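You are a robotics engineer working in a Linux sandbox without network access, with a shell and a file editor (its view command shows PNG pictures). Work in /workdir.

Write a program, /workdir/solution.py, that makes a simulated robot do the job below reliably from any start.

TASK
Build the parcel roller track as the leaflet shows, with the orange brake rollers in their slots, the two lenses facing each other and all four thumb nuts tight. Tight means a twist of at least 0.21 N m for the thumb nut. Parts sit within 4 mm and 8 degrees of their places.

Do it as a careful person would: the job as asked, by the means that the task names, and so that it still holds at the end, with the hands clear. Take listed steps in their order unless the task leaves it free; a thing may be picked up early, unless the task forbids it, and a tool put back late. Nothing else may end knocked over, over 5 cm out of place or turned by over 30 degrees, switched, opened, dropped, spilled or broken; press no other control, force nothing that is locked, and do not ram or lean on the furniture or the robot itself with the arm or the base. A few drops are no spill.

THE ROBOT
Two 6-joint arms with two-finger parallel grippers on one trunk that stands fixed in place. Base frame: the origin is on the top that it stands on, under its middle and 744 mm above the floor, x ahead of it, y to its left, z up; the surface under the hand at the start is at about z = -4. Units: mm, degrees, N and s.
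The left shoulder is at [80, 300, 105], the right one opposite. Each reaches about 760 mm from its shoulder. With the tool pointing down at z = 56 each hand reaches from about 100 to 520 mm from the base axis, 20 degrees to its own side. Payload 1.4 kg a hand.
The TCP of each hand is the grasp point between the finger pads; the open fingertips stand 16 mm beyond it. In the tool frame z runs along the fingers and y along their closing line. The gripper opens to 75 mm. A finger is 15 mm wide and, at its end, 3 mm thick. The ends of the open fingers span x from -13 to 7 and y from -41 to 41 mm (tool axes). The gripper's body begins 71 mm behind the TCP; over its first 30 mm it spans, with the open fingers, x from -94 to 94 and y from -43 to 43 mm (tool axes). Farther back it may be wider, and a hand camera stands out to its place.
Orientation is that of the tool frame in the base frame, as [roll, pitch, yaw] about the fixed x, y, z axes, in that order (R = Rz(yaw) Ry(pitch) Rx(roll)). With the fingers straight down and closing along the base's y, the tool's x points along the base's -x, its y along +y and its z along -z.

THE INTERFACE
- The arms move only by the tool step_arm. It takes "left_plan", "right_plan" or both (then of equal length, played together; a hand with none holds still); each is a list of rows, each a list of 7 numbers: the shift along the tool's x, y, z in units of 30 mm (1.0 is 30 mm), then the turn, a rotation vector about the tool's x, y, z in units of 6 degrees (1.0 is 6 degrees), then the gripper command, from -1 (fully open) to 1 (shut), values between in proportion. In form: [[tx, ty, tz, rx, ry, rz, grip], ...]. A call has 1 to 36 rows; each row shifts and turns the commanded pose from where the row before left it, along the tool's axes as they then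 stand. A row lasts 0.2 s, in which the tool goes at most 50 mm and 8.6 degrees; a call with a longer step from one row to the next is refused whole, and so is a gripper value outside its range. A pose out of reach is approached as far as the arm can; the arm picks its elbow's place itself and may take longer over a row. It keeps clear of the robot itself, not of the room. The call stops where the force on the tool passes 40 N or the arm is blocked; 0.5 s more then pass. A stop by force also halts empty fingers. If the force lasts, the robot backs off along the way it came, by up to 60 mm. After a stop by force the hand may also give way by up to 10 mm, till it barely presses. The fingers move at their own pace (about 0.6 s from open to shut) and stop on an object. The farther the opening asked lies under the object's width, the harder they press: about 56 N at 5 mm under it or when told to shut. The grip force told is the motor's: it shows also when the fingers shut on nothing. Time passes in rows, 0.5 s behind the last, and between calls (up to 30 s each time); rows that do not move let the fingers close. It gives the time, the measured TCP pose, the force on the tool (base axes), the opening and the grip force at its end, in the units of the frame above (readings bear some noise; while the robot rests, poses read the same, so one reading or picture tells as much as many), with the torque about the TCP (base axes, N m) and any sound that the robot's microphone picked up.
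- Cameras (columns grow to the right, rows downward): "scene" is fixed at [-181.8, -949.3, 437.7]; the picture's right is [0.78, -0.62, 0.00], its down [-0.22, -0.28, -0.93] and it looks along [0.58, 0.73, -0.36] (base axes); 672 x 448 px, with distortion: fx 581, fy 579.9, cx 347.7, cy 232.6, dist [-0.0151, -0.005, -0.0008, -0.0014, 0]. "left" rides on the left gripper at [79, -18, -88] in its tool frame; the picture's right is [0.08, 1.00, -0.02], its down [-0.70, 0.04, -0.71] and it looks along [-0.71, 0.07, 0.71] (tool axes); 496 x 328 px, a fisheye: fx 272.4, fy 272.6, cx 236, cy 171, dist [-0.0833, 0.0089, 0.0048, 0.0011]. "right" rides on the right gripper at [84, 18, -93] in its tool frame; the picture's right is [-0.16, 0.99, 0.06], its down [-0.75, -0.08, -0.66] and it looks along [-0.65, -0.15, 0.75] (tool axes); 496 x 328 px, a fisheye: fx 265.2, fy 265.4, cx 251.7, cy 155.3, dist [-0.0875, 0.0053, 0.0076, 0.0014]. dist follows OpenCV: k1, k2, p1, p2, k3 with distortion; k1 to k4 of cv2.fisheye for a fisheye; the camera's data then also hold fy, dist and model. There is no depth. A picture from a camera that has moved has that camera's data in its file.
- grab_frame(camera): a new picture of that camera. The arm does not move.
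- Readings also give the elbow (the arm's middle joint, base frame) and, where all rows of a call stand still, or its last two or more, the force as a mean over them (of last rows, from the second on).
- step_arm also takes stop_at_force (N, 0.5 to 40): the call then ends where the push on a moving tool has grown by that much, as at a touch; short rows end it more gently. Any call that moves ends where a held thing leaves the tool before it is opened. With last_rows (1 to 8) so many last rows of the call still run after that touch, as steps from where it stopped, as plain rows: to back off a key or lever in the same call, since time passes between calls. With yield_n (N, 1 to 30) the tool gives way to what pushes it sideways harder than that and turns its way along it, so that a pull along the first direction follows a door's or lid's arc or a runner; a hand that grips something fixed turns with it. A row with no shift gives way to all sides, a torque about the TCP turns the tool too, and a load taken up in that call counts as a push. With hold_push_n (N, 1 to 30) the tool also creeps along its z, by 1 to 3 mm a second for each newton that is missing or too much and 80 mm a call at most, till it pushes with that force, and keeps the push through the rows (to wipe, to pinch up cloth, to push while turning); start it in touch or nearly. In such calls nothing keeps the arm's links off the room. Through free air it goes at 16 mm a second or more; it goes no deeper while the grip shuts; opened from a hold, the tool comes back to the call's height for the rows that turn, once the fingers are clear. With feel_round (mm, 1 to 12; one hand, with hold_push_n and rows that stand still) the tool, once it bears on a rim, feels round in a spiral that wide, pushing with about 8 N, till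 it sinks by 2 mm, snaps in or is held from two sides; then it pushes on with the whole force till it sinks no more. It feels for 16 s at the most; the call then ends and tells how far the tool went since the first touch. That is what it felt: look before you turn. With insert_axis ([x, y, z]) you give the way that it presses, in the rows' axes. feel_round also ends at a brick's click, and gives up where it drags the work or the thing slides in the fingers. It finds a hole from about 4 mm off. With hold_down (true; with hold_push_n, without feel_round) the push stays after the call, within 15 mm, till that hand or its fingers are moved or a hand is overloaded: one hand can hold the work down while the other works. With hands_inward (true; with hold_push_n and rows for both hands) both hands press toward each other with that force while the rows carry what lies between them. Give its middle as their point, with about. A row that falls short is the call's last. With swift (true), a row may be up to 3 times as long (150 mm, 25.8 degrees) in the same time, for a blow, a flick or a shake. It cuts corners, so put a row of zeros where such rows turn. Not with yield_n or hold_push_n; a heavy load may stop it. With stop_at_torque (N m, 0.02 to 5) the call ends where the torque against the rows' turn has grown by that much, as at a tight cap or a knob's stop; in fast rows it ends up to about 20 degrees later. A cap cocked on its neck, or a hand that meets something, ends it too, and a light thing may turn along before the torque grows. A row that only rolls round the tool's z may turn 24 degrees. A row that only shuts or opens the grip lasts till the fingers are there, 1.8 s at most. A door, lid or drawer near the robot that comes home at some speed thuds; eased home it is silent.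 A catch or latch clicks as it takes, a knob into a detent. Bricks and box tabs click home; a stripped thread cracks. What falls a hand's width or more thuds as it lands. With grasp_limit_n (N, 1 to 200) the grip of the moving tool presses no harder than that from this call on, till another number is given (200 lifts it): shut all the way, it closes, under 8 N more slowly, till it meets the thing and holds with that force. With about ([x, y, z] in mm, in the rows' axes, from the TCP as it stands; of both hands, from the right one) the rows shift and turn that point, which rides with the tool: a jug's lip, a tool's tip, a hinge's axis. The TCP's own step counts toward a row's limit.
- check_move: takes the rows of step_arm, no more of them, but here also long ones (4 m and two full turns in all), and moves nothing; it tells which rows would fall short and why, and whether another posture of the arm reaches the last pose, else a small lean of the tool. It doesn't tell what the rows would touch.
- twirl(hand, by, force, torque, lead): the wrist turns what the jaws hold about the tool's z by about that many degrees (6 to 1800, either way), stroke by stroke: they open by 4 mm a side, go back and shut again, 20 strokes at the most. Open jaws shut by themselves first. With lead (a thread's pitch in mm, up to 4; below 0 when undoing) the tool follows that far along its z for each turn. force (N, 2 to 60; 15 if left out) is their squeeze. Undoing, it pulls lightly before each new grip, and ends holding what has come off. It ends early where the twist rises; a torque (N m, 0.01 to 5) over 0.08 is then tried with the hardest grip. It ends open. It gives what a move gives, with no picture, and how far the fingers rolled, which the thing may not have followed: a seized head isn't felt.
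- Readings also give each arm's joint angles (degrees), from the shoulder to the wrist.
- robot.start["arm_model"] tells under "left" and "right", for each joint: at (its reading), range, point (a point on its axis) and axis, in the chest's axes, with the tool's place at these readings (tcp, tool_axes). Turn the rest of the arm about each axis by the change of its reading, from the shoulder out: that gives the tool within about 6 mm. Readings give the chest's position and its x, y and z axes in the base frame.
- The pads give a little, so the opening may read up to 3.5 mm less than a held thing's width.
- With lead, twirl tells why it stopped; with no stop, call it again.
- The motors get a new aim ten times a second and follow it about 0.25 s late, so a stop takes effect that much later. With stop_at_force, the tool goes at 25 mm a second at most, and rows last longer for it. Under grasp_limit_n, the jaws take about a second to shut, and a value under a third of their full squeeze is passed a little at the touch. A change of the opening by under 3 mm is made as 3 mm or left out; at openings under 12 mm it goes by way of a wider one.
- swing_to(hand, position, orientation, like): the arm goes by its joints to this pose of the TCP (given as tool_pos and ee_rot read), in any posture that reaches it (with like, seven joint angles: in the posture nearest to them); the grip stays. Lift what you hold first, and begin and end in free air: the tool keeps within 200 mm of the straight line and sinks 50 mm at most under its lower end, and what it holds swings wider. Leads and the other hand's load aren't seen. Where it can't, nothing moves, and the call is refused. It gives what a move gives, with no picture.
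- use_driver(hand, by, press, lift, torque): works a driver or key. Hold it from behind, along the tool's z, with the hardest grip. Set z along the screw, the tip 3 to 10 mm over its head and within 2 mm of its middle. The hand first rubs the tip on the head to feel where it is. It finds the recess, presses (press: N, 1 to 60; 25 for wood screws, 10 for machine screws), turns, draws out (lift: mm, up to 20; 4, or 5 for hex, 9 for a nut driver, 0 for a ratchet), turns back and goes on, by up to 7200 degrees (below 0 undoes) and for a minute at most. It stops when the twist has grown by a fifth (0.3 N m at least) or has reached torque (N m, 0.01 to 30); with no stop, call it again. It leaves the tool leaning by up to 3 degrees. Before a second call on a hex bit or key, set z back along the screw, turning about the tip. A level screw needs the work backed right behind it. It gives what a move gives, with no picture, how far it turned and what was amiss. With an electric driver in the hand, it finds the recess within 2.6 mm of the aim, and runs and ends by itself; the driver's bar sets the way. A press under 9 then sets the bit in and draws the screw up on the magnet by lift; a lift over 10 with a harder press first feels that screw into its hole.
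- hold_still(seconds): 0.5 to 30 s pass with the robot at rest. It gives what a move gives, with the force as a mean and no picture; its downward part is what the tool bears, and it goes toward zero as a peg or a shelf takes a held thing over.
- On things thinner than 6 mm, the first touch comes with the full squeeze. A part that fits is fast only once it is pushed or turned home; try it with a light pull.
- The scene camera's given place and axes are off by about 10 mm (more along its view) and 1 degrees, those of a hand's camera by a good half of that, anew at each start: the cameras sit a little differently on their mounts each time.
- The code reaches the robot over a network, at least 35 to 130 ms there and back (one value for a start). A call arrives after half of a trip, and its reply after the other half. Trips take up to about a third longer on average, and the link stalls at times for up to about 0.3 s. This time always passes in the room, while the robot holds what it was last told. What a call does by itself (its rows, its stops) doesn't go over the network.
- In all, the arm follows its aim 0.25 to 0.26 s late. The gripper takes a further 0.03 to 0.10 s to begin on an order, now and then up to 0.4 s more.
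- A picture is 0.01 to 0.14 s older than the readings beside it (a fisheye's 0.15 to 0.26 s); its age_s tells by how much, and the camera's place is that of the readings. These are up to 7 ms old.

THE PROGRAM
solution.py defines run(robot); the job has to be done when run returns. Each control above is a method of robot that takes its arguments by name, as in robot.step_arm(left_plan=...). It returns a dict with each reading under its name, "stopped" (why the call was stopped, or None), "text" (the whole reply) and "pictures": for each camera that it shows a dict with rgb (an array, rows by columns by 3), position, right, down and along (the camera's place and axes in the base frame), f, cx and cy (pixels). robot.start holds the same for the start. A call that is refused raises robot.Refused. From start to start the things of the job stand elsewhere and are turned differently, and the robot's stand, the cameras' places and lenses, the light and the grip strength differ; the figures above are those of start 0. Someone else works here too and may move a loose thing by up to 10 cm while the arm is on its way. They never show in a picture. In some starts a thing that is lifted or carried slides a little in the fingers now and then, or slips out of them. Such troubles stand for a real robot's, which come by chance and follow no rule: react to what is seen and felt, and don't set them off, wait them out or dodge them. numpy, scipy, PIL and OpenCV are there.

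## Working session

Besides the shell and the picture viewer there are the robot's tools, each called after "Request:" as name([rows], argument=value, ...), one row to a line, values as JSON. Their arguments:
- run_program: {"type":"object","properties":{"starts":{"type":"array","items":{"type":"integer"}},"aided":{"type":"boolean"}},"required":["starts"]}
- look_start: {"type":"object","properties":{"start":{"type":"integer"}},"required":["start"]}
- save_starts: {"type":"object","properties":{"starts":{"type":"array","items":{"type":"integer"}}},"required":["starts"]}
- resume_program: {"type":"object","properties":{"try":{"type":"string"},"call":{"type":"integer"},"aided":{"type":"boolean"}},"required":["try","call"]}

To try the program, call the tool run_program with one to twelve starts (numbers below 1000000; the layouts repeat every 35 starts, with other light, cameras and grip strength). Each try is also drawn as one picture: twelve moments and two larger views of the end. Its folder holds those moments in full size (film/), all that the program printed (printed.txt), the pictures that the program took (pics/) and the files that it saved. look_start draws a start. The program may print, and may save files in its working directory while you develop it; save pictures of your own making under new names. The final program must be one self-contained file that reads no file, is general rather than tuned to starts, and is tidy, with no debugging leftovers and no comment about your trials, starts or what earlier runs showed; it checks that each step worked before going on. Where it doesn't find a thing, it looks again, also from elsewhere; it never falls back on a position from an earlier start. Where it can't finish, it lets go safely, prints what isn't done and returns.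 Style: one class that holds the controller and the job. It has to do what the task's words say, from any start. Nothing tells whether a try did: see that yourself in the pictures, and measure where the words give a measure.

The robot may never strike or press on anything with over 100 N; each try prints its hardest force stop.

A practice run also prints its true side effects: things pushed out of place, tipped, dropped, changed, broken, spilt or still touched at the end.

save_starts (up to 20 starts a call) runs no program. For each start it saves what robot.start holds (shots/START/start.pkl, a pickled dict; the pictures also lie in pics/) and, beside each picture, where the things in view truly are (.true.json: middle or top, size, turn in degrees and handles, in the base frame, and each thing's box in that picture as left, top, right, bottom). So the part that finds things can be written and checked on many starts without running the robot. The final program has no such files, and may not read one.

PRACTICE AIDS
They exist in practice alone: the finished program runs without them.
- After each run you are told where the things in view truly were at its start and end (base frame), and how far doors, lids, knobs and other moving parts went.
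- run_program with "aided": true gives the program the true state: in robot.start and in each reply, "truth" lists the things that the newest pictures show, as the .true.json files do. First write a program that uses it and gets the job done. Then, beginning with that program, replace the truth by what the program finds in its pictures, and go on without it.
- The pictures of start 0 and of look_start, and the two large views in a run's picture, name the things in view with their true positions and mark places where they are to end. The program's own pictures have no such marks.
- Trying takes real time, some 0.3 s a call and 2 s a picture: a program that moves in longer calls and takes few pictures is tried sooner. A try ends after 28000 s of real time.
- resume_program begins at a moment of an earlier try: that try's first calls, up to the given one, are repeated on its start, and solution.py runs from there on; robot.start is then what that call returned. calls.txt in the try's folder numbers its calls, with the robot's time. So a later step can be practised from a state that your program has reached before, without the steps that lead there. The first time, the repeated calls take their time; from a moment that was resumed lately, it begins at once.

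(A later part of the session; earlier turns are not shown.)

```bash
cd /workdir; cat src/50_plan.py src/70_job.py
```

```text
    # ---- Choosing grips

    def grips(self, kind):
        """Ways to hold a part, as tool poses in its frame, and how awkward each is.

        Fingers that lean far over take a block higher up, to keep the camera off the bench.
        """
        fit, grips, costs = FITS[kind], [], []
        for side, shift, tilt in product(fit.sides, fit.shifts, TILTS):
            height = fit.height + (kind in BLOCKS) * max(abs(tilt) - 42, 0) / 2
            pads = pose(turn=rot([0, 0, side])) @ pose(self.size * np.array([shift, 0, height]), rot([0, 180 + tilt, 0]))
            grips.append(pads @ pose([0, 0, fit.depth - FINGER[0][0]]))
            costs.append((tilt / 22) ** 2 + abs(shift) / 9 + 8 * (side % 90 > 0))
        return np.array(grips), np.array(costs)

    @staticmethod
    def cornerwise(grips):
        """Which grips take a block by two corners. They hold only if the fingers meet these squarely."""
        return np.abs(grips[..., :2, 1]).sum(-1) > 1.2

    def variants(self, kind, taking=False):
        """Turns that leave a part the same, and their costs.

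        When it is taken, the closing fingers may also square it a little, and may meet a nut higher up.
        """
        fit, turns, costs = FITS[kind], [], []
        axis = np.array([kind in (*BEAMS, "nut"), 0, 1.5 * (kind in BLOCKS)])
        skews = (0, -7, 7, -14, 14) if taking and axis.any() else [0]
        middle = pose([0, 0, fit.height * self.size])
        for yaw, spin, skew, lift in product(fit.yaws, fit.spins, skews, (0, 2.5) if taking and kind == "nut" else [0]):
            turns.append(middle @ pose([0, 0, lift], rot([0, 0, yaw]) @ rot(skew * axis + [spin, 0, 0])) @ inverse(middle))
            costs.append((spin / 10) ** 2 + (skew / 6) ** 2 + lift / 2)
        return np.array(turns), np.array(costs)

    def room(self, hand, part, tools, opening):
        """The gap that an open hand has at tool poses and on the way up from them."""
        points, lifts = self.hand_points(hand, opening), np.array([pose([0, 0, lift]) for lift in (0, 20)])
        postures = self.posture_for(hand, self.eased(hand, lifts[:, None] @ tools)).reshape(-1, 6)
        gaps = self.clearance(hand, postures, points, [part], OTHER[hand], floor=False, limit=12).reshape(2, -1).min(0)
        tips = apply(np.linalg.inv(tools) @ self.where(self.base), self.size * (TIPS - (0, 0, KIT.post_w)))
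        gaps = np.minimum(gaps, distance_to(finger_mesh(round(opening)), tips).min(1) - KIT.post_w)
        heights = apply(tools, points)[..., 2] - self.bench - np.interp(points[:, 2], (-60, 16), (5, 0.5))
        return np.where(heights.min(1) > 0, gaps, -1)

    def guard_gap(self, hand, postures, opening):
        """How far the robot itself takes an open hand to be from the zones round its foot."""
        arm = self.arm[hand]
        points = apply(self.links(hand, postures - self.mean[arm.offsets])[-1], self.hand_points(hand, opening)) - arm.foot
        return np.min([np.linalg.norm(points - np.clip(points, *core), axis=2) - radius for *core, radius in GUARD], (0, 2))

    def effort(self, hand, part, tools, rise, spare):
        """How near the arm comes to its limits and to other things at tool poses and above them; infinite where it can't.

        Poses like those at which a hand has snagged cost more.
        """
        postures, opening = self.posture_for(hand, tools), FITS[part.kind].width * self.size + spare
        leeway, raised = self.leeway(hand, postures), self.eased(hand, pose([0, 0, rise]) @ tools)
        leans = np.degrees(np.linalg.norm(raised[..., 2] - tools[..., 2], axis=-1))
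        costs, able = np.full(leeway.shape, np.inf), (leeway > 1.5) & (self.leeway(hand, self.posture_for(hand, raised)) > 1)
        if able.any():
            gaps = self.room(hand, part, tools[able], opening)
            costs[able] = 9 * np.exp(-leeway[able] / 4) + (leans[able] / 2) ** 2 + np.where(gaps > 0, 7 * np.exp(-gaps / 4), np.inf)
            costs[able] += 22 * np.exp(-self.guard_gap(hand, postures[able], opening) / 7)
        for snag in self.snags:
            costs += 8 * np.exp(-np.square((tools - snag) / [0.5, 0.5, 0.5, 30]).sum((-2, -1)))
        return costs

    def ways(self, part, frame, rise=25.0, spare=8.0, taking=False):
        """For each hand and grip, the least cost of holding a part at a pose, and the variant of the pose that has it."""
        (turns, extra), grips = self.variants(part.kind, taking), self.grips(part.kind)[0]
        costs = np.array([self.effort(hand, part, frame @ turns[:, None] @ grips, rise, spare) for hand in HANDS])
        costs += np.outer(extra, np.where(self.cornerwise(grips), 20, 1))
        return Record(costs=costs.min(1), turns=turns[costs.argmin(1)])

    def ways_off(self, part):
        return self.ways(part, self.where(part), taking=True)

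    def ways_in(self, part, seat):
        """A grip across a block's corners won't do for putting it in, and one that leans far over hides the seat from the camera."""
        ways, grips = self.ways(part, self.seat_pose(seat), FITS[part.kind].entry * self.size + 10, 3), self.grips(part.kind)[0]
        leans = np.degrees(np.arccos(-grips[:, 2, 2]))
        ways.costs += np.where(self.cornerwise(grips), np.inf, (np.maximum(leans - 30, 0) / 4) ** 2)
        return ways

    def ways_from(self, hand):
        """The ways in which the other hand can take a part out of this one, each with the posture to offer it in."""
        arm, part, taker = self.arm[hand], self.arm[hand].held, OTHER[hand]
        turns, grips = self.variants(part.kind)[0], self.grips(part.kind)[0]
        hold, points = inverse(self.tool(hand)) @ self.where(part), self.hand_points(taker, 2 * FITS[part.kind].width)
        offers = self.random.uniform(*0.85 * LIMITS, (60000, 6))
        tools = self.stand(hand) @ self.links(hand, offers)[-1]
        fit = np.flatnonzero((np.clip(tools[:, :3, 3], *MEETING) == tools[:, :3, 3]).all(1))
        fit = fit[self.clearance(hand, offers[fit], resting=taker) > 35]
        offers, tools = offers[fit], tools[fit]
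        ways = Record(costs=np.full((2, len(grips)), np.inf), turns=np.zeros((2, len(grips), 4, 4)), postures={})
        for turn, (number, grip) in product(turns, enumerate(grips)):
            reach, choice = hold @ turn @ grip, (HANDS.index(taker), number)
            gap = min(distance_to(body.mesh, apply(reach, points)).min() for body in (arm.fingers, arm.hull[6], arm.hull[7]))
            postures = self.posture_for(taker, np.array([tools @ reach @ pose([0, 0, -70]), tools @ reach]))
            leeway = self.leeway(taker, postures).min(0)
            costs = 9 * np.exp(-leeway / 6) + 2 * (tools @ reach - tools)[:, 2, 2] ** 2 + 30 * np.exp(-gap / 15)
            best = np.argsort(costs)[:min(20, np.sum((leeway > 4) & (gap > 20)))]
            if len(best) and len(best := best[self.clearance(taker, postures[0, best], points, [part], hand) > 35]):
                if costs[best[0]] < ways.costs[choice]:
                    ways.costs[choice], ways.turns[choice], ways.postures[choice] = costs[best[0]], turn, offers[best[0]]
                    self.gaps = getattr(self, "gaps", {}) | {choice: (gap, leeway[best[0]], len(fit))}  # DEV
        return ways

    def transfer(self, part, seat, take, put):
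        """The best hand and grip for both taking a part and putting it down."""
        grips, awkward = self.grips(part.kind)
        costs = take.costs + put.costs + awkward
        best = np.unravel_index(costs.argmin(), costs.shape)
        return Record(part=part, seat=seat, cost=costs[best], hand=HANDS[best[0]], grip=grips[best[1]], choice=best,
                      take=take.turns[best], put=put.turns[best], aside=np.eye(4), misses=[], watchers=[HANDS[best[0]]])

    def bare(self, part, frame, margin):
        """Whether a part at a pose would stay a margin away from all other things."""
        points = apply(frame, self.size * lattice(part.mesh.low, part.mesh.high, 20))
        return all(distance_to(thing.mesh, apply(inverse(place), points) / self.scale_of(thing)).min() > margin
                   for thing, place in self.scenery() if thing is not part)

    def taking_cost(self, part, frame):
        return (self.ways(part, frame, taking=True).costs + self.grips(part.kind)[1]).min()

    def eases(self, part, stroke, limit):
        """Whether sliding a part by a few strokes meets nothing and leads to where taking it costs less than a limit."""
        frame = self.where(part)
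        for _ in range(8):
            if not self.bare(part, frame := stroke @ frame, 8):
                break
            if self.taking_cost(part, frame) < limit:
                return True
        return False

    def spots(self, part):
        """Bare places on the bench, among the kit's own, where a part can be set down."""
        for _ in range(3000):
            place = self.random.dirichlet(np.full(len(self.extent), 0.2)) @ self.extent
            yaw = yaw_of(self.where(self.base)) + self.random.normal(0, 8 if part.kind in BEAMS else 90)
            spot = Record(parent=None, local=pose([*place, -part.mesh.low[2] * self.size], rot([0, 0, yaw])))
            if place[0] > 110 and self.bare(part, self.seat_pose(spot), 25):
                yield spot

    def relay(self, part, take, put, limit):
        """The move to the best place for setting a part down and taking it anew; None if all cost more than a limit."""
        best = None
        for number, spot in enumerate(islice(self.spots(part), 60)):
            there = self.ways(part, self.seat_pose(spot))
            move = self.transfer(part, spot, take, there)
            cost = move.cost + self.transfer(part, None, there, put).cost
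            if cost < limit:
                limit, best = cost, move
                best.total = cost  # DEV
            if best and number > 20:
                break
        return best

    def next_move(self, parts, takes, seats):
        """Shares out parts among their seats, given the ways to take them. Returns the easiest move, which may end at a relay place."""
        puts = [self.ways_in(parts[0], seat) for seat in seats]
        moves = [[self.transfer(part, seat, take, put) for seat, put in zip(seats, puts)] for part, take in zip(parts, takes)]
        costs = np.minimum([[move.cost for move in row] for row in moves], 30)
        row, column = min(zip(*linear_sum_assignment(costs ** 2)), key=lambda pair: costs[pair])
        move = moves[row][column]
        if move.cost > 16 and np.isfinite(takes[row].costs).any():
            move = self.relay(move.part, takes[row], puts[column], move.cost - 6) or move
        return move

    def loose(self, kind):
        return [part for part in self.parts if part.kind in (kind, FALLEN.get(kind)) and part.parent is None]

    def seats(self, brake_slots):
        """Where the parts go, in the base plate's frame at size 1 and in the leaflet's order."""
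        k = KIT
        rollers = [("brake" if slot in brake_slots else "roller",
                    pose([(slot - 3.5) * k.pitch, 0, k.axis], rot([0, 0, 90]))) for slot in range(8)]
        steps = [[("rail", pose([0, y, k.plate])) for y in (k.stud_y, -k.stud_y)],
                 [seat for seat in rollers if seat[0] == "roller"], [seat for seat in rollers if seat[0] == "brake"],
                 [("bar", pose([0, y, k.plate + 34])) for y in (k.stud_y, -k.stud_y)],
                 [("nut", pose([x, y, k.thread])) for x in (-k.stud_x, k.stud_x) for y in (k.stud_y, -k.stud_y)],
                 [("reflector", pose([k.post_x, k.post_y, k.post_top - FITS["reflector"].entry], rot([0, 0, -90]))),
                  ("sensor", pose([k.post_x, -k.post_y, k.post_top - FITS["sensor"].entry], rot([0, 0, 90]))),
                  ("stop", pose([k.pocket_x, 0, k.plate], rot([0, 0, 90])))]]
        return [[Record(kind=kind, parent=self.base, local=local, part=None, done=False) for kind, local in step] for step in steps]

    def seat_pose(self, seat):
        if seat.parent is None:
            return pose([0, 0, self.bench]) @ seat.local
        return self.where(seat.parent) @ pose(self.size * seat.local[:3, 3], seat.local[:3, :3])

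    # ---- The job

    def advance(self, step):
        """Does the next piece of work of one of the leaflet's steps."""
        seats = [seat for seat in step if not seat.done]
        kind = seats[0].kind
        seats = [seat for seat in seats if seat.kind == kind]
        for seat in seats:
            if seat.part:
                self.tighten(seat)
                return
        if len(self.loose(kind)) < len(seats):
            self.search_for(kind, len(seats) - len(self.loose(kind)))
        if not (parts := self.loose(kind)):
            raise Trouble(f"no {kind} is seen")
        if kind in BLOCKS:
            self.face_lens(parts[0])
        if upright := [part for part in parts if part.kind == kind]:
            move = self.next_move(upright, [self.ways_off(part) for part in upright], seats)
            self.say("==", kind, move.hand, move.cost, move.grip[:3, 2], move.grip[:3, 3], self.where(move.part)[:2, 3], "to", move.seat.local[:2, 3], bool(move.seat.parent), "t", self.reply["t"])  # DEV
            if kind == "nut" and self.rake(move.part):
                return
            self.pick(move)
        else:
            move = self.stand_up(parts[0], seats)
        if move.seat.parent:
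            self.place(move)
        else:
            self.set_down(move)

    def unload(self, hand):
        """Sets down what a hand holds at the handiest of many bare places. What may have rolled or tipped is sought afresh."""
        part = self.arm[hand].held
        moves = [Record(hand=hand, part=part, seat=spot, put=put, aside=np.eye(4))
                 for spot, put in product(islice(self.spots(part), 120), self.variants(part.kind)[0])]
        costs = self.effort(hand, part, np.array([self.aim(move, 0) for move in moves]), 25, 8) if moves else []
        if not np.isfinite(costs).any():
            raise Trouble(f"there is no place to set the {part.kind} down")
        self.set_down(moves[costs.argmin()])
        if part.kind not in UPRIGHTS:
            self.lose(part, "was set down, to be sought afresh")

    def free_hands(self):
        """Sets down whatever the hands hold, opens them and lifts them clear."""
        for hand, arm in self.arm.items():
            if arm.held:
                self.rise(hand, 45)
                self.unload(hand)
            elif self.tool(hand)[2, 3] < 110:
                self.set_grip(hand, arm.width + 7)
                self.rise(hand, 50)

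    def build(self):
        """Works through the leaflet. After a mishap it frees the hands and takes the work up again, as long as that gets on."""
        mishaps, most = 0, 0
        while mishaps < 12:
            try:
                if self.steps:
                    self.free_hands()
                else:
                    self.survey()
                for step in self.steps:
                    while not all(seat.done for seat in step):
                        self.checkpoint(step[0].kind)  # DEV
                        self.advance(step)
                return
            except (Trouble, self.robot.Refused) as trouble:
                self.say("TROUBLE", trouble)  # DEV
                print("Mishap:", trouble)
                done = sum(seat.done for seat in sum(self.steps, []))
                mishaps, most = 1 + mishaps * (done <= most), max(done, most)

    def finish(self):
        """Takes the hands away and tells what isn't done."""
        for action in (self.free_hands, lambda: self.rest("left"), lambda: self.rest("right")):
            with suppress(Trouble, self.robot.Refused):
                action()
        undone = [seat.kind for seat in sum(self.steps, []) if not seat.done] if self.steps else ["everything"]
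        print("Not done: " + ", ".join(undone) if undone else "The track is built.")
```

```bash
cd /workdir; cat src/20_vision.py
```

```text
    # ---- Pictures

    @staticmethod
    def camera_pose(picture):
        axes = np.column_stack([picture["right"], picture["down"], picture["along"]])
        return pose(picture["position"], Rotation.from_matrix(axes).as_matrix())

    @staticmethod
    def lens_of(picture):
        angles = np.linspace(0, np.pi, 1000)
        powers = np.minimum(angles, 1.4)[:, None] ** np.array([2, 4, 6, 8])
        return Record(angles=angles, radii=angles * (1 + powers @ np.asarray(picture["dist"])[:4]),
                      focal=np.array([picture["f"], picture["fy"]]), centre=np.array([picture["cx"], picture["cy"]]))

    @staticmethod
    def project(lens, points):
        """Pixels of points given in the camera's frame."""
        off_axis = np.hypot(points[..., 0], points[..., 1]) + 1e-9
        radius = np.interp(np.arctan2(off_axis, points[..., 2]), lens.angles, lens.radii)
        return lens.centre + lens.focal * points[..., :2] * (radius / off_axis)[..., None]

    @staticmethod
    def rays(lens, pixels):
        flat = (pixels - lens.centre) / lens.focal
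        angle = np.interp(np.linalg.norm(flat, axis=-1), lens.radii, lens.angles)[..., None]
        return np.concatenate([unit(flat) * np.sin(angle), np.cos(angle)], -1)

    @staticmethod
    def sample(shot, layer, pixels):
        return cv2.remap(np.asarray(shot.layers[layer], np.float32), pixels.astype(np.float32), None, cv2.INTER_LINEAR)

    def develop(self, hand, picture):
        """Balances a picture's colours and maps how well each pixel fits each of the kit's colours."""
        raw = picture["rgb"].astype(np.float32)
        lens = self.lens_of(picture)
        rows, columns = np.indices(raw.shape[:2])
        radius = np.hypot(columns - lens.centre[0], rows - lens.centre[1]).astype(int)
        ring = np.bincount(radius.ravel(), raw.mean(2).ravel()) / np.maximum(np.bincount(radius.ravel()), 1)
        valid = radius < np.flatnonzero(ring > 14).max() - 3
        valid[[0, -1]] = valid[:, [0, -1]] = False
        some = cv2.blur(raw, (3, 3))[valid][::23] + 1
        cast = np.median(some / some.mean(1, keepdims=True), 0)
        rgb = raw * (80 / cast / max(np.median(some.mean(1)), 25)).astype(np.float32)
        soft = cv2.GaussianBlur(rgb, (0, 0), 0.8)
        hue, saturation, value = cv2.split(cv2.cvtColor(soft, cv2.COLOR_RGB2HSV))
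        chroma = saturation * value
        purity = chroma / (value + 12)
        vivid, tinted = np.clip((purity - 0.2) / 0.16, 0, 1), np.clip((purity - 0.08) / 0.1, 0, 1)
        light = np.log(soft.mean(2) + 10)
        relief = np.clip(light - cv2.medianBlur((36 * light).astype(np.uint8), 71) / np.float32(36), -0.7, 0.7) * (1 - vivid)
        layers = dict(rgb=rgb, valid=valid, vivid=vivid, light=light, chroma=chroma, bright=relief, dark=-relief)
        for tone, (middle, width) in HUES.items():
            fit = np.clip(2.5 - 2.5 * np.abs(wrap(hue - middle)) / width, 0, 1)
            layers[tone] = vivid * fit * np.minimum(chroma / 70, 1)
            layers[tone, "tint"] = fit * (0.7 * tinted + 0.3 * vivid)
        return Record(hand=hand, lens=lens, shape=valid.shape, layers=layers, stance=self.stance())

    # ---- Fitting models to pictures

    def scenery(self, resting=None):
        """Everything that is known, each with its pose. One arm may be thought at rest."""
        things = [(part, self.where(part)) for part in self.parts]
        things += [(thing, pose([0, 0, self.bench])) for thing in self.furniture]
        for hand, arm in self.arm.items():
            posture = REST[hand] if hand == resting else self.posture(hand)
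            frames = [*self.stand(hand) @ np.array(self.links(hand, posture)), pose(arm.foot)]
            things += [(arm.fingers, frames[6])] + [(body, frames[min(link, 6)]) for link, body in arm.hull.items()]
        return things

    def stage(self, shot):
        """Everything that may show in a picture, each with its pose in the camera's frame.

        A camera sees its own hand's load always the same way, and so always with the same error: the bias.
        """
        arm = self.arm[shot.hand]
        back = inverse(self.where(arm.camera))
        return [(thing, back @ frame @ nudge(self.mean[arm.bias]) if thing is arm.held else back @ frame)
                for thing, frame in self.scenery() if thing is not arm.hull[7]]

    def cast(self, stage, rays):
        """What each ray from the camera meets first: its distance, the thing, the face and the face's tone and normal."""
        hits = Record(depth=np.full(len(rays), np.inf), thing=np.full(len(rays), -1), face=np.zeros(len(rays), int),
                      tone=np.full(len(rays), TONES.index("bench")), normal=np.zeros((len(rays), 3)))
        for number, (thing, frame) in enumerate(stage):
            shape, scale = thing.mesh, self.scale_of(thing)
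            eye, local = -frame[:3, 3] @ frame[:3, :3] / scale, rays @ frame[:3, :3] + 1e-9
            low, high = (shape.low - eye) / local, (shape.high - eye) / local
            near = np.flatnonzero(np.maximum(np.minimum(low, high).max(1), 0) < np.maximum(low, high).min(1))
            if not len(near):
                continue
            rate = local[near] @ shape.planes[:, :3].T + 1e-12
            reach = -(shape.planes[:, :3] @ eye + shape.planes[:, 3]) / rate
            entries = np.where(rate < 0, reach, -np.inf)
            entry = np.maximum.reduceat(entries, shape.starts, axis=1)
            leave = np.minimum.reduceat(np.where(rate > 0, reach, np.inf), shape.starts, axis=1)
            entry = np.where((entry < leave) & (entry > 0), entry, np.inf)
            depth, solid = entry.min(1), entry.argmin(1)
            first = depth * scale < hits.depth[near]
            face, near = np.where(shape.owners == solid[:, None], entries, -np.inf).argmax(1)[first], near[first]
            hits.depth[near], hits.thing[near], hits.face[near] = depth[first] * scale, number, face
            hits.tone[near], hits.normal[near] = shape.tones[face], shape.planes[face, :3] @ frame[:3, :3].T
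        return hits

    def outline(self, shot, thing, stage):
        """Points on the edges of a thing that should show in a picture, with what should lie on either side."""
        number = [other is thing for other, _ in stage].index(True)
        frame, shape, scale, lens = stage[number][1], thing.mesh, self.scale_of(thing), shot.lens
        eye = -frame[:3, 3] @ frame[:3, :3] / scale
        heights = shape.planes[:, :3] @ eye + shape.planes[:, 3]
        facing = heights[shape.edges[:, 2:]] > 0
        chosen = (facing[:, 0] != facing[:, 1]) | (facing.all(1) & shape.sharp)
        edges, crease = shape.edges[chosen], facing.all(1)[chosen]
        start, end = (apply(frame, shape.corners[edges[:, k]] * scale) for k in (0, 1))
        arcs = 2 * np.arcsin(np.linalg.norm(unit(start) - unit(end), axis=1) / 2) + 1e-9
        total = np.cumsum(arcs) * lens.focal[0]
        marks = np.arange(1, total[-1], np.clip(total[-1] / 350, 2.5, 5))
        which = np.searchsorted(total, marks)
        rest = (total[which] - marks) / lens.focal[0]
        pulls = np.sin([rest, arcs[which] - rest]) / np.linalg.norm([start[which], end[which]], axis=2)
        points = end[which] + (start - end)[which] * (pulls[0] / pulls.sum(0))[:, None]
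        pixels = self.project(lens, points)
        shown = np.flatnonzero(self.sample(shot, "valid", pixels[None])[0] > 0.99) if len(pixels) else []
        if len(shown) < 8:
            return None
        which, points, pixels = which[shown], points[shown], pixels[shown]
        along = unit(self.project(lens, points + 0.1 * unit(end - start)[which]) - pixels)
        normals = along[:, ::-1] * (1, -1)
        count, depth = len(points), np.linalg.norm(points, axis=1)
        hits = self.cast(stage, np.vstack([self.rays(lens, pixels - 1.8 * normals), self.rays(lens, pixels + 1.8 * normals),
                                           unit(points)]))
        depths, tones, faces = (array.reshape(3, count) for array in (hits.depth, hits.tone, hits.face))
        own = hits.thing.reshape(3, count) == number
        own &= shape.owners[np.where(own, faces, 0)] == shape.owners[edges[which, 2]]
        up = self.where(self.arm[shot.hand].camera)[2, :3]
        surface = np.where((hits.thing < 0)[:, None], up, hits.normal).reshape(3, count, 3)
        folded = (tones[0] == tones[1]) & ((surface[0] * surface[1]).sum(1) < CREASE)
        keep = (depths[2] > depth - 0.8) & (own | (depths > 0.95 * depth - 3))[:2].all(0) & own[:2].any(0)
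        keep &= np.where(crease[which], folded & own[:2].all(0), (tones[0] != tones[1]) | folded)
        keep &= (tones[:2] != TONES.index("arm")).all(0)
        slants = heights[edges[which, 2:]] * scale / depth[:, None]  # at a grazing angle paint mirrors and loses its colour
        painted = shape.sharp[chosen][which] & (shape.tones[edges[which, 2]] < len(HUES))
        keep &= ~(painted & ((slants > 0.025) & (slants < 0.2)).any(1))
        if keep.sum() < 8:
            return None
        shade = np.log(np.array([SHADES[tone] for tone in TONES])[tones] * (0.7 + 0.3 * surface @ up))
        flip = ~own[0]
        sign = np.where(flip, -1, 1)
        return Record(frame=frame, points=points[keep], pixels=pixels[keep], normals=(normals * sign[:, None])[keep],
                      inner=np.where(flip, tones[1], tones[0])[keep], outer=np.where(flip, tones[0], tones[1])[keep],
                      contrast=((shade[0] - shade[1]) * sign)[keep], edges=edges[which][keep])

    def edge_scores(self, shot, line, pixels, gap):
        """How much the picture looks like the expected edges (rows) at trial places (columns), from 0 to 1."""
        inside, outside = pixels - gap * line.normals[:, None], pixels + gap * line.normals[:, None]
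        step = self.sample(shot, "light", inside) - self.sample(shot, "light", outside)
        trust = np.clip(line.contrast / 0.6, -1, 1)[:, None]
        step = np.maximum(step * np.minimum(1, 1 + trust), -step * np.minimum(1, 1 - trust))
        scores = np.maximum(step ** 2 / (step ** 2 + 0.02), 0.7 * self.sample(shot, "vivid", outside))
        scores *= 1 - self.sample(shot, "vivid", inside)
        for tone, name in enumerate(HUES):
            rows = np.flatnonzero(line.inner == tone)
            if len(rows):
                within, beyond = (self.sample(shot, (name, "tint"), at[rows]) for at in (inside, outside))
                strong, weak = (self.sample(shot, "chroma", at[rows]) for at in (inside, outside))
                change = step[rows] ** 2 + (0.4 * np.log((strong + 8) / (weak + 8))) ** 2
                fold = within * beyond * change / (change + 0.02)
                beyond *= np.clip(3 * weak / (strong + 1) - 1.3, 0, 1)
                scores[rows] = np.where((line.outer[rows] == tone)[:, None], fold, within * (1 - beyond))
        return scores * (self.sample(shot, "valid", outside) > 0.99)

    def pixel_slopes(self, shot, line):
        """How each outline point moves in the picture with its thing's shift, turn (camera's axes) and size."""
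        lever = line.points - line.frame[:3, 3]
        moves = np.concatenate([np.broadcast_to(np.eye(3), (len(lever), 3, 3)),
                                np.radians(np.cross(np.eye(3), line.points[:, None])),
                                lever[:, None] / self.size], 1)
        return (self.project(shot.lens, line.points[:, None] + 1e-3 * moves) - line.pixels[:, None]) / 1e-3

    def seen_slopes(self, shot, thing):
        """How the thing's shift, turn and size as the camera sees them follow from the unknowns."""
        arm = self.arm[shot.hand]
        (camera, camera_slopes), (frame, slopes) = self.frame(arm.camera), self.frame(thing)
        slopes[:, arm.bias] = adjoint(frame) * (thing is arm.held)
        return np.vstack([adjoint(inverse(camera)) @ (slopes - camera_slopes), np.eye(1, len(self.mean))])

    def search(self, shot, line, slopes, root):
        """The likeliest of many trial poses, in units of the present doubt."""
        rows = np.unique(np.linspace(0, len(slopes) - 1, 130).astype(int))
        few = Record(**{name: getattr(line, name)[rows] for name in ("pixels", "normals", "inner", "outer", "contrast")})
        moves = np.einsum("nkc,kj->njc", slopes[rows], root)
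        across = np.einsum("njc,nc->nj", moves, few.normals)
        spreads, ways = np.linalg.eigh(across.T @ across / len(rows))
        spreads = np.sqrt(np.maximum(spreads, 1e-9))
        trials = self.random.normal(size=(int(np.clip(150 * spreads[-1], 200, 1500)), 7)) * np.minimum(spreads, 1.3) @ ways.T
        trials[0] = 0
        for gap in np.clip(spreads[-1] * np.array([0.5, 0.3, 0.15, 0]), 2, 5):
            scores = self.edge_scores(shot, few, few.pixels[:, None] + trials @ moves, gap).mean(0)
            best = trials[np.argsort(0.004 * (trials ** 2).sum(1) - scores)[:15]]
            jitter = self.random.normal(size=(240, 7)) * np.minimum(0.4 * gap / spreads, 0.4) @ ways.T
            trials = np.vstack([best, np.repeat(best, 16, 0) + jitter])
        return best[0]

    def edges_near(self, shot, line):
        """The picture's edges across each outline point: their offsets in pixels and how well they fit."""
        offsets = np.arange(-6, 6.1, 0.5)
        places = line.pixels[:, None] + offsets[:, None] * line.normals[:, None]
        along = line.normals[:, None, ::-1] * (1, -1)
        profile = sum(self.sample(shot, "rgb", places + shift * along) for shift in (-1, 0, 1)) / 3
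        slope = np.linalg.norm(profile[:, 4:] + profile[:, 3:-1] - profile[:, 1:-3] - profile[:, :-4], axis=2)
        before, here, after = slope[:, :-2], slope[:, 1:-1], slope[:, 2:]
        peak = (here > before) & (here >= after)
        found = offsets[3:-3] + 0.25 * peak * (after - before) / np.maximum(2 * here - before - after, 1e-6)
        strongest = cv2.dilate(here, np.ones((1, 11), np.uint8)) + 1e-6
        return found, self.edge_scores(shot, line, places[:, 3:-3], 2.0) * peak * (here / strongest) ** 2

    def match(self, shot, thing, need=0.3):
        """Fits one thing to a picture and updates the estimate. Returns the share of its outline that was found."""
        before = self.mean.copy()
        line = self.outline(shot, thing, self.stage(shot))
        if line is None:
            return None
        seen = self.seen_slopes(shot, thing)
        values, ways = np.linalg.eigh(seen @ self.cov @ seen.T)
        values = np.sqrt(np.maximum(values, 1e-12))
        root, gain = ways * values, self.cov @ seen.T @ (ways / values)
        slopes = self.pixel_slopes(shot, line)
        guess, moved = np.zeros(10), 0.0
        if np.linalg.norm(np.einsum("nkc,nc->nk", slopes, line.normals) @ root, axis=1).mean() > 1.2:
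            guess[:7], moved = self.search(shot, line, slopes, root), np.inf
        for _ in range(3):
            if moved:
                self.mean = before + gain @ guess[:7]
                line = self.outline(shot, thing, self.stage(shot))
                if line is None:
                    self.mean = before
                    return None
                slopes = self.pixel_slopes(shot, line)
            # The last three columns stand for blur that fattens or shifts the whole outline.
            rim = (line.inner != line.outer) * np.sign(line.contrast)
            design = np.column_stack([np.einsum("nkc,nc->nk", slopes, line.normals) @ root, 0.3 * rim, 0.15 * line.normals])
            found, fits = self.edges_near(shot, line)
            start = design[:, :7] @ guess[:7]
            found = found + start[:, None]
            noise = 0.6 ** 2 * max(1, len(found) / 70)
            for width in (2.5, 1.8, 1.3, 1.0, 0.8, 0.7, 0.7):
                votes = fits * np.exp(-0.5 * ((found - (design @ guess)[:, None]) / width) ** 2)
                support = votes.sum(1)
                weights = support ** 2 / (support ** 2 + 0.1) / noise
                information = design.T @ (design * weights[:, None]) + np.eye(10)
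                guess = np.linalg.solve(information, design.T @ (weights * (votes * found).sum(1) / (support + 1e-9)))
            moved = np.abs(design[:, :7] @ guess[:7] - start).mean()
            if moved < 1.0:
                break
        share, thing.points = float(np.minimum(support * 1.5, 1).mean()), len(support)
        self.report(shot, thing, line, share, guess, support)  # DEV
        if share < need or guess[:7] @ guess[:7] > 45:
            self.mean = before
            return 0.0
        self.mean = before + gain @ guess[:7]
        self.cov = self.cov - gain @ (np.eye(7) - np.linalg.inv(information)[:7, :7]) @ gain.T
        self.cov = (self.cov + self.cov.T) / 2
        if thing.kind in BLOCKS and share > 0.5:
            self.weigh_sides(shot, thing)
        return share

    def weigh_sides(self, shot, block):
        """Gathers evidence on which side of the sensor or the reflector bears the lens: there it lacks the body's colour."""
        stage, frame = self.stage(shot), inverse(self.where(self.arm[shot.hand].camera)) @ self.where(block)
        for side in range(4):
            face = frame @ pose(turn=rot([0, 0, 90 * side]))
            points = apply(face, self.size * box([12], (-2.5, 2.5), (KIT.lens_z - 2, KIT.lens_z + 2, 14, 20)))
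            pixels, depths = self.project(shot.lens, points)[None], np.linalg.norm(points, axis=1)
            breadth = -unit(points[0]) @ face[:3, 0] * 2 * KIT.lens_r * shot.lens.focal[0] / depths[0]
            if self.sample(shot, "valid", pixels).min() > 0.99 and (self.cast(stage, unit(points)).depth > depths - 4).all():
                lens, body = self.sample(shot, "chroma", pixels).reshape(2, 2, 2).mean((0, 2))
                block.sides[side] += np.clip(breadth / 5 - 0.8, 0, 2) * np.clip(2.6 - 4 * lens / (body + 1), -1, 1)

    def snap(self, hand):
        picture = self.robot.grab_frame(camera=hand)["pictures"][hand]
        self.read(hand, self.camera_pose(picture) @ inverse(self.arm[hand].camera.local))
        return self.develop(hand, picture)

    def rematch(self, shot, thing, amounts):
        """Fits a thing as if it had moved by each of some amounts. The farther off, the better it has to fit to be believed."""
        start, trials = (self.mean, self.cov), []
        corners = np.clip(box(*zip(thing.mesh.low, thing.mesh.high)), -50, 50)
        before = apply(self.where(thing), corners)
        for number, amount in enumerate(amounts):
            self.mean, self.cov = (array.copy() for array in start)
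            self.doubt(thing, amount)
            share = self.match(shot, thing, need=0.4 if number else 0.3)
            moved = np.linalg.norm(apply(self.where(thing), corners) - before, axis=1).max()
            trials.append(((share or 0) - (number > 0) * min(0.07 + 0.012 * moved, 0.2), share, self.mean, self.cov))
            if share is None or share > 0.85:
                break
        _, share, self.mean, self.cov = max(trials, key=lambda trial: trial[0])
        return share

    def look(self, hand, focus=None):
        """Takes a picture and fits all that is near to it. The hand's load and a part in focus may have moved a little."""
        shot = self.snap(hand)
        eye = self.where(self.arm[hand].camera)[:3, 3]
        for thing in sorted(self.parts, key=lambda thing: CLEAREST_FIRST.index(thing.kind)):
            if thing.parent == hand or thing is focus:
                thing.share = self.rematch(shot, thing, (0.25 * (thing.parent == hand), 2.5, 6))
            else:
                thing.share = self.match(shot, thing) if np.linalg.norm(self.where(thing)[:3, 3] - eye) < 450 else None
        return shot
```

```bash
cd /workdir; cat src/10_model.py; sed -n 1,140p src/00_head.py
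```

```text
    # ---- Kinematics

    def links(self, hand, joints):
        """The frames of the six joints and of the tool, for one set of joint angles or many."""
        frames = [pose(self.arm[hand].foot)]
        for offset, axis, angle in zip(LINKS, AXES, np.radians(joints).T[..., None, None]):
            cross = np.zeros((4, 4))
            cross[:3, :3] = np.cross(np.eye(3), axis)
            frames.append(frames[-1] @ (pose(offset) + np.sin(angle) * cross + (1 - np.cos(angle)) * (cross @ cross)))
        return frames[1:] + [frames[-1] @ pose(TCP)]

    def joints_for(self, hand, tools):
        """Joint angles for one tool pose or many; NaN where it is out of reach."""
        turn = tools[..., :3, :3]
        wrist = tools[..., :3, 3] - turn @ TCP - self.arm[hand].foot
        swing = np.arctan2(wrist[..., 1], wrist[..., 0])
        cos, sin = np.cos(swing)[..., None], np.sin(swing)[..., None]
        outward, across = cos * turn[..., 0, :] + sin * turn[..., 1, :], cos * turn[..., 1, :] - sin * turn[..., 0, :]
        pitch = np.arctan2(outward[..., 2], turn[..., 2, 2]) % (2 * np.pi)
        out = np.hypot(wrist[..., 0], wrist[..., 1]) - LINKS[1, 0] - LINKS[4, 2] * np.sin(pitch)
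        up = wrist[..., 2] - LINKS[1, 2] - LINKS[4, 2] * np.cos(pitch)
        upper, fore = np.linalg.norm(LINKS[2:4], axis=1)
        cosine = (out ** 2 + up ** 2 - upper ** 2 - fore ** 2) / (2 * upper * fore)
        bend = np.arccos(np.where(np.abs(cosine) < 1, cosine, np.nan))
        shoulder = np.arctan2(out, up) - np.arctan2(fore * np.sin(bend), upper + fore * np.cos(bend))
        elbow = bend - np.arctan2(LINKS[3, 0], LINKS[3, 2])
        return np.degrees(np.stack([swing, shoulder, elbow, pitch - shoulder - elbow,
                                    -np.arcsin(np.clip(across[..., 2], -1, 1)),
                                    np.arctan2(across[..., 0], across[..., 1])], -1))

    def torques(self, hand, joints, weights):
        """What the joints bear in N m under weights, each given as (link, N, place on the link)."""
        frames = np.array(self.links(hand, joints))
        axes, torques = np.einsum("kij,kj->ki", frames[:6, :3, :3], AXES), np.zeros(6)
        for link, weight, place in weights:
            levers = apply(frames[link], place) - frames[:6, :3, 3]
            torques += weight / 1000 * np.cross(levers, axes)[:, 2] * (np.arange(6) <= link)
        return torques

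    def stand(self, hand):
        """Takes the arm from where it is read to stand to where it truly stands."""
        arm = self.arm[hand]
        return pose(arm.foot) @ nudge(self.mean[arm.stand]) @ pose(-arm.foot)

    def posture(self, hand):
        """The true joint angles."""
        arm = self.arm[hand]
        return arm.joints + arm.sag - PLAY * arm.play + self.mean[arm.offsets] + self.mean[arm.slack]

    def posture_for(self, hand, tools):
        """The true joint angles for true tool poses; NaN where the arm can't take them."""
        joints = self.joints_for(hand, inverse(self.stand(hand)) @ tools)
        return np.where(self.leeway(hand, joints)[..., None] >= 0, joints, np.nan)

    def leeway(self, hand, joints):
        """How far true joint angles stay from the nearest limit, from bringing the wrist over the foot and from full stretch.

        A stand that seems shifted outward doesn't add to the arm's reach.
        """
        offsets, shift = self.mean[self.arm[hand].offsets], complex(*self.mean[self.arm[hand].stand][:2])
        margins = np.minimum(joints - np.maximum(offsets, 0) - LIMITS[0], LIMITS[1] - joints + np.minimum(offsets, 0))
        spans = np.exp(-1j * np.radians(np.cumsum(joints[..., 1:4], -1))) * (LINKS[2:5] @ (1, 0, 1j))  # outward + 1j * upward
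        outreach = LINKS[1, 0] + spans.real.sum(-1)
        reserve = np.abs(spans[..., :2]).sum(-1) - np.abs(spans[..., :2].sum(-1))
        reserve -= 1.1 * np.maximum((shift * np.exp(-1j * np.radians(joints[..., 0]))).real, 0)
        return np.min([margins.min(-1), (outreach - 35) / 4, 1.3 * reserve], 0)

    def eased(self, hand, tools):
        """Tool poses, leaned outward about the load or the fingertips as far as the wrist's limit requires."""
        arm, shape, tools = self.arm[hand], tools.shape, tools.reshape(-1, 4, 4).copy()
        point = arm.held.local[:3, 3] if arm.held else np.array([0, 0, FINGER[0][0]])
        pivots, most = apply(tools, [point])[:, 0], LIMITS[1, 3] + min(self.mean[arm.offsets][3], 0) - 1.5
        for _ in range(5):
            joints = np.nan_to_num(self.joints_for(hand, inverse(self.stand(hand)) @ tools))
            swing, lean = np.radians(joints[:, 0]), 0.7 * np.clip(joints[:, [3]] - most, 0, 7)
            turns = Rotation.from_rotvec(lean * np.column_stack([np.sin(swing), -np.cos(swing), 0 * swing]), degrees=True)
            tools[:, :3, :3] = turns.as_matrix() @ tools[:, :3, :3]
            tools[:, :3, 3] = pivots - tools[:, :3, :3] @ point
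        return tools.reshape(shape)

    # ---- The estimate

    def unknowns(self, spreads, values=0.0):
        """Adds unknowns to the filter and returns where they stand in it."""
        first, count = len(self.mean), len(spreads)
        self.mean = np.append(self.mean, np.zeros(count) + values)
        self.cov = np.pad(self.cov, (0, count))
        self.cov[first:, first:] = np.diag(np.square(spreads))
        return slice(first, first + count)

    def loosen(self, where, spreads, keep=1.0):
        """Keeps a share of what is known of some unknowns and adds doubt to them."""
        keep = np.zeros(len(spreads)) + keep
        self.mean[where] *= keep
        self.cov[where] *= keep[:, None]
        self.cov[:, where] *= keep
        self.cov[where, where] += np.diag(np.square(spreads))

    def observe(self, slopes, surplus, noise):
        """Updates the estimate by how far some measurements exceed what it foretold."""
        gain = self.cov @ slopes.T @ np.linalg.inv(slopes @ self.cov @ slopes.T + np.diag(np.square(noise)))
        self.mean, self.cov = self.mean + gain @ surplus, self.cov - gain @ slopes @ self.cov

    @property
    def size(self):
        return self.mean[0]

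    @property
    def bench(self):
        return self.mean[1]

    def tool_frame(self, hand):
        """The tool's true pose and how it moves with each unknown."""
        arm, stand = self.arm[hand], self.stand(hand)
        frames = stand @ np.array(self.links(hand, self.posture(hand)))
        axes = np.einsum("kij,kj->ki", frames[:6, :3, :3], AXES)
        slopes = np.zeros((6, len(self.mean)))
        slopes[:, arm.slack] = slopes[:, arm.offsets] = np.hstack([np.radians(np.cross(frames[:6, :3, 3], axes)), axes]).T
        slopes[:, arm.stand] = adjoint(stand @ pose(arm.foot))
        return frames[-1], slopes

    def frame(self, thing):
        """A thing's true pose and how it moves with each unknown. It rides on the bench, a hand or another part."""
        if thing.parent is None:
            below, slopes = pose((0, 0, self.bench)), np.zeros((6, len(self.mean)))
            slopes[2, 1] = 1
        elif thing.parent in HANDS:
            below, slopes = self.tool_frame(thing.parent)
        else:
            below, slopes = self.frame(thing.parent)
            slopes[:3, 0] += below[:3, :3] @ thing.local[:3, 3]
            below = below @ pose((self.size - 1) * thing.local[:3, 3])
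        delta = self.mean[thing.delta]
        shifted = below @ thing.local @ pose(delta[:3])
        slopes[:, thing.delta] = adjoint(shifted)
        return shifted @ pose(turn=rot(delta[3:])), slopes

    def where(self, thing):
        return self.frame(thing)[0]

    def tool(self, hand):
        return self.tool_frame(hand)[0]

    def new_thing(self, kind, parent, local, spreads):
        return Record(kind=kind, parent=parent, local=local, delta=self.unknowns(spreads), mesh=self.meshes.get(kind),
                      share=None, points=0, sides=np.zeros(4))

    def attach(self, thing, parent, local, spreads):
        thing.parent, thing.local = parent, local
        self.loosen(thing.delta, spreads, keep=0.0)

    def recast(self, beam, kind):
        """Counts an upright beam as a fallen one, or the other way round, just as it lies."""
        change = toppled(kind, self.size) if kind in FALLEN else inverse(toppled(beam.kind, self.size))
        beam.kind, beam.mesh = kind, self.meshes[kind]
        self.attach(beam, beam.parent, beam.local @ nudge(self.mean[beam.delta]) @ change, [3, 3, 3, 1, 1, 1])

    def allow_slip(self, part, spreads):
        """Adds doubt to a held part's pose: shifts and turns between the pads, in the tool's axes."""
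        root = adjoint(inverse(part.local) @ pose(PADS)) * spreads
        self.cov[part.delta, part.delta] += root @ root.T

    def doubt(self, part, amount):
        """Allows for a part having moved by about so many mm."""
        if part.parent in HANDS:
            self.allow_slip(part, np.minimum(amount, [50, 0.5, 50, 0.5, 50, 0.5]) * [1, 0.2, 1.3, 0.6, 2.2, 0.5])
        elif part.parent is None:
            self.loosen(part.delta, self.lying(part.kind, amount))
        else:
            self.loosen(part.delta, amount * np.append(np.full(4, 0.7), np.full(2, min(40 / SIGNS[part.kind].reach, 1))))

    def scale_of(self, thing):
        return self.size if thing.kind in self.meshes else 1.0
"""Builds the parcel roller track with two soft arms and their hand cameras.

The program keeps one Kalman filter over the arms' calibration, the kit's size and every part's pose. Each picture
updates it by fitting the outlines of the parts' models to the edges seen. All moves are aimed in that estimate.
Lengths are in mm and angles in degrees.
"""
from contextlib import contextmanager, suppress
from functools import cache
from itertools import islice, product
from operator import attrgetter

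import cv2
import numpy as np
from scipy.optimize import linear_sum_assignment
from scipy.spatial import ConvexHull
from scipy.spatial.transform import Rotation


class Record:
    """Named values."""

    def __init__(self, **values):
        vars(self).update(values)


HANDS = ("left", "right")
OTHER = {"left": "right", "right": "left"}
SIDE = {"left": 1, "right": -1}

# The arm: each joint's offset from the one before and its axis, then the TCP's offset from the last joint.
LINKS = np.array([[0, 0, 0], [20, 0, 105], [0, 0, 264], [-60, 0, 245], [0, 0, 74], [0, 0, 0]], float)
AXES = np.eye(3)[[2, 1, 1, 1, 0, 2]]
TCP = np.array([44, 0, 166.3])
LIMITS = np.array([[-144, -80, 26, -85, -75, -115], [144, 112, 168, 85.5, 75, 115]])
WEIGHTS = [(1, 13.7, (0, 0, 130)), (2, 9.8, (-50, 0, 120)), (3, 4.9, (0, 0, 55)), (5, 9.8, (10, 0, 55))]
SAG = np.array([0, 0.045, 0.02, 0.42, 0.6, 0.85])  # degrees that a link droops under each N m
PLAY = np.array([0.22, 0.06, 0.04, 0.05, 0.10, 0.10])  # how far a link trails its motor
GIVE = np.degrees(1 / np.array([80, 80, 80, 10, 10, 10]))  # degrees that a motor yields to each N m
FRICTION = np.array([0.44, 0.36, 0.36, 0.76, 0.66, 0.82])  # how far an unloaded motor trails its command
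DRAG = np.array([0, 0.12, 0.125, 0.4, 0.6, 0.6])  # how much farther under each N m
JERK = np.array([0.08, 0.18, 0.22, 0.16, 0.10, 0.14])  # by how much a joint that moves misses its aim
SLACK = np.array([0.10, 0.08, 0.08, 0.15, 0.15, 0.20])  # what the calibration leaves unexplained
REST = {hand: np.array([15.0 * SIDE[hand], -33, 76, 78, 0, 0]) for hand in HANDS}
# The left arm's postures for looking over the bench, with the camera on one side of the fingers and then on the other.
SWEEP = np.array([[swing, 0, 85, 77, 36 * way, -96 * way]
                  for way, swings in ((1, (-45, -20, 10, 35, 60)), (-1, (80, 50, 20, -10, -40, -65, -90))) for swing in swings])
# Where on the base plate the left hand looks to calibrate itself, from how far, how steeply and toward which bearing.
CLOSE_VIEWS = ((0, 330, 55, -45), (-150, 200, 60, -60), (-260, 200, 80, 30), (-200, 170, 35, -20), (-100, 200, 85, 0))
FULL_OPENING = 75.0
PADS = np.array([0, 0, 10.0])  # the middle of what the fingertips touch, in the tool's frame
TILTS = np.r_[-55.5:-42:1.5, -42:42:6, 42:56:1.5]  # of the fingers against a part's upright
# A finger's cross sections: z, its thickness at the front, the x and thickness of its ridge, the x of its back edge.
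FINGER = ((16, 2.5, 0, 2.7, -4.5), (0, 7, -5, 7.3, -16), (-20, 13.5, -15, 18, -40), (-40, 21, -27, 35, -71),
          (-56, 26, -35, 44, -90), (-80, 26, -35, 44, -90))
# Boxes round the arm, by the frame that they ride on: -1 is the foot, 0 to 5 the joints, 6 the tool.
HULL = {-1: [((-45, 55), (-42, 42), (0, 140)), ((-38, 38), (-102, 102), (0, 8))],
        1: [((-36, 36), (-42, 42), (-35, 300))],
        2: [((-92, -28), (-36, 36), (-10, 280))],
        3: [((-85, 30), (-32, 32), (0, 108))],
        6: [((-75, -13), (-31, 31), (-170, -100)), ((-94, 6), (-48, 48), (-100, -66))]}
# The zones round its foot that the robot keeps a hand out of, each as the corners of a core and the distance from it.
GUARD = (((0, -72, 0), (0, 72, 35), 47), ((0, 0, 0), (0, 0, 103), 67))

# The kit at size 1, in the base plate's frame: x along the arrow, z up from the bench. Its loose parts lie within
# the spread of the plate's middle.
KIT = Record(plate=12.0, stud_x=156.0, stud_y=69.0, stud_r=4.0, stud_top=81.0, thread=66.0, post_x=-185.0, post_y=69.0,
             post_w=5.0, post_top=62.0, pocket_x=186.0, pocket_top=32.0, pocket_in_x=5.8, pocket_in_y=51.8,
             pocket_out_x=8.8, pocket_out_y=54.6, tail=-80.2, neck=39.6, tip=80.8, shaft=7.3, barb=21.7,
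             pitch=36.0, slot=4.15, slot_floor=21.0, chamfer=2.4, axis=38.0, hole=4.4, barrel=57.3, axle=3.2, lens_z=36.5,
             lens_r=8.3, spread=590.0)
# The tips of the studs and of the posts.
TIPS = np.array([(x, side * y, z) for side in (-1, 1) for x, y, z in (
    (KIT.stud_x, KIT.stud_y, KIT.stud_top), (-KIT.stud_x, KIT.stud_y, KIT.stud_top), (KIT.post_x, KIT.post_y, KIT.post_top))])
# How each part is held and put in: its width and the height of the grip on it, how far the fingertips reach beyond that,
# the grip's turns about z and shifts along x, the turns about z and about x that leave the part the same, how far it sinks
# onto its seat, and its weight in N.
FITS = {kind: Record(width=width, height=height, depth=depth, sides=sides, shifts=shifts, yaws=yaws, spins=spins, entry=entry,
                     weight=weight)
        for kinds, width, height, depth, sides, shifts, yaws, spins, entry, weight in (
            (["rail"], 18, 17, 12, [0], (0, -36, 36, -72, 72), (0, 180), [0], 69, 2.7),
            (["bar"], 18, 13, 6, [0], range(-90, 91, 30), (0, 180), [0], 35, 1.3),
            (["fallen rail"], 34, 11, 7, (0, 180), (72, -108), [0], [0], 0, 2.7),
            (["fallen bar"], 20, 11, 7, (0, 180), (80, -110), [0], [0], 0, 1.3),
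            (["roller", "brake"], 28, 0, 6, [0], (0, -15, 15), (0, 180), (0, -10, 10, -20, 20), 22, 0.6),
            (["nut"], 27.5, 11, 7, [0], [0], range(0, 360, 15), [0], 14, 0.1),
            (["sensor", "reflector"], 24, 36, 9, range(0, 360, 45), [0], [0], [0], 22, 0.3),
            (["stop"], 8, 60, 11, [0], (0, -20, 20), (0, 180), [0], 20, 0.7)) for kind in kinds}
# How each part shows from above: how many there are, the pictures' layer and the contrast that counts as faint in it, the
# heights at which it shows, how high its origin lies, half its length, and the turn after which it looks the same.
SIGNS = {kind: Record(count=count, layer=layer, faint=faint, levels=levels, lift=lift, reach=reach, period=period)
         for kind, count, layer, faint, levels, lift, reach, period in (
             ("base", 1, "yellow", 0.15, [12.05], 0, 82, 360),
             ("rail", 2, "bright", 0.08, [33], 0, 170, 180),
             ("bar", 2, "green", 0.12, [14], 0, 170, 180),
             ("fallen rail", 0, "bright", 0.08, [17], 0, 170, 180),
             ("fallen bar", 0, "green", 0.12, [14], 0, 170, 180),
             ("roller", 6, "blue", 0.15, [25], 20.3, 60, 180),
             ("brake", 2, "orange", 0.25, [25], 20.3, 60, 180),
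             ("sensor", 1, "yellow", 0.2, [8, 44], 0, 17, 90),
             ("reflector", 1, "red", 0.2, [8, 46], 0, 17, 90),
             ("stop", 1, "dark", 0.08, [32, 52, 72], 5.7, 50, 180),
             ("nut", 4, "dark", 0.1, [13], 0, 14, 1))}
# A nut: how high over its seat the thread takes, its pitch, how far the fingers open round it, their squeeze in N while it
# runs down, and the twists in N m that the wrist reads, friction included, when it is snug and when it is tight.
NUT = Record(start=7.0, pitch=1.25, spare=16.0, squeeze=24, snug=0.25, tight=0.5)
RACKS = {"roller": (44, 24, 9), "brake": (44, 24, 9), "stop": (33, 24, 27)}  # half length, half width and height
FALLEN = {"rail": "fallen rail", "bar": "fallen bar"}  # a beam on its side counts as a kind of its own
BEAMS, ROLLERS = (*FALLEN, *FALLEN.values()), ("roller", "brake")
BLOCKS, UPRIGHTS = ("sensor", "reflector"), ("sensor", "reflector", "stop")
MEETING = np.array([[190, -130, 140], [420, 130, 300]])  # the space in which one hand passes a part to the other
# The leaflet at width 1: its height, its lean, and the middle and the scale of its view from above.
LEAFLET = Record(height=0.722, lean=30.0, plan=(0, -0.315, 0.116), scale=0.000728)
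CREASE = 0.75  # the cosine under which two faces meet in an edge that shows
CELL = 2.5  # of the maps of the bench
MIDDLE, BENCH = ((60, 540), (-400, 440)), ((-150, 850), (-900, 850))
HUES = {"red": (0, 15), "orange": (23, 17), "yellow": (50, 20), "green": (125, 55), "blue": (218, 30)}  # middle and spread
SHADES = {"hole": 0.1, "dark": 0.65, "plate": 0.7, "bench": 1.0, "rail": 1.5, "steel": 1.6, "shank": 0.8, "white": 2.0,
          "red": 0.7, "orange": 0.9, "yellow": 1.3, "green": 0.6, "blue": 0.8, "wood": 0.6, "arm": 0.4}
CLEAREST_FIRST = ["base", "roller", "bar", "brake", "sensor", "reflector", "rail", *FALLEN.values(), "stop", "nut"]
TONES = list(HUES) + [tone for tone in SHADES if tone not in HUES]


def rot(vector):
    return cv2.Rodrigues(np.radians(np.asarray(vector, float)))[0]


def rotvec(matrix):
    return Rotation.from_matrix(matrix).as_rotvec(degrees=True)


def pose(place=(0, 0, 0), turn=None):
    result = np.eye(4)
    result[:3, 3] = place
    if turn is not None:
        result[:3, :3] = turn
    return result


def nudge(delta):
    return pose(delta[:3], rot(delta[3:6]))
```

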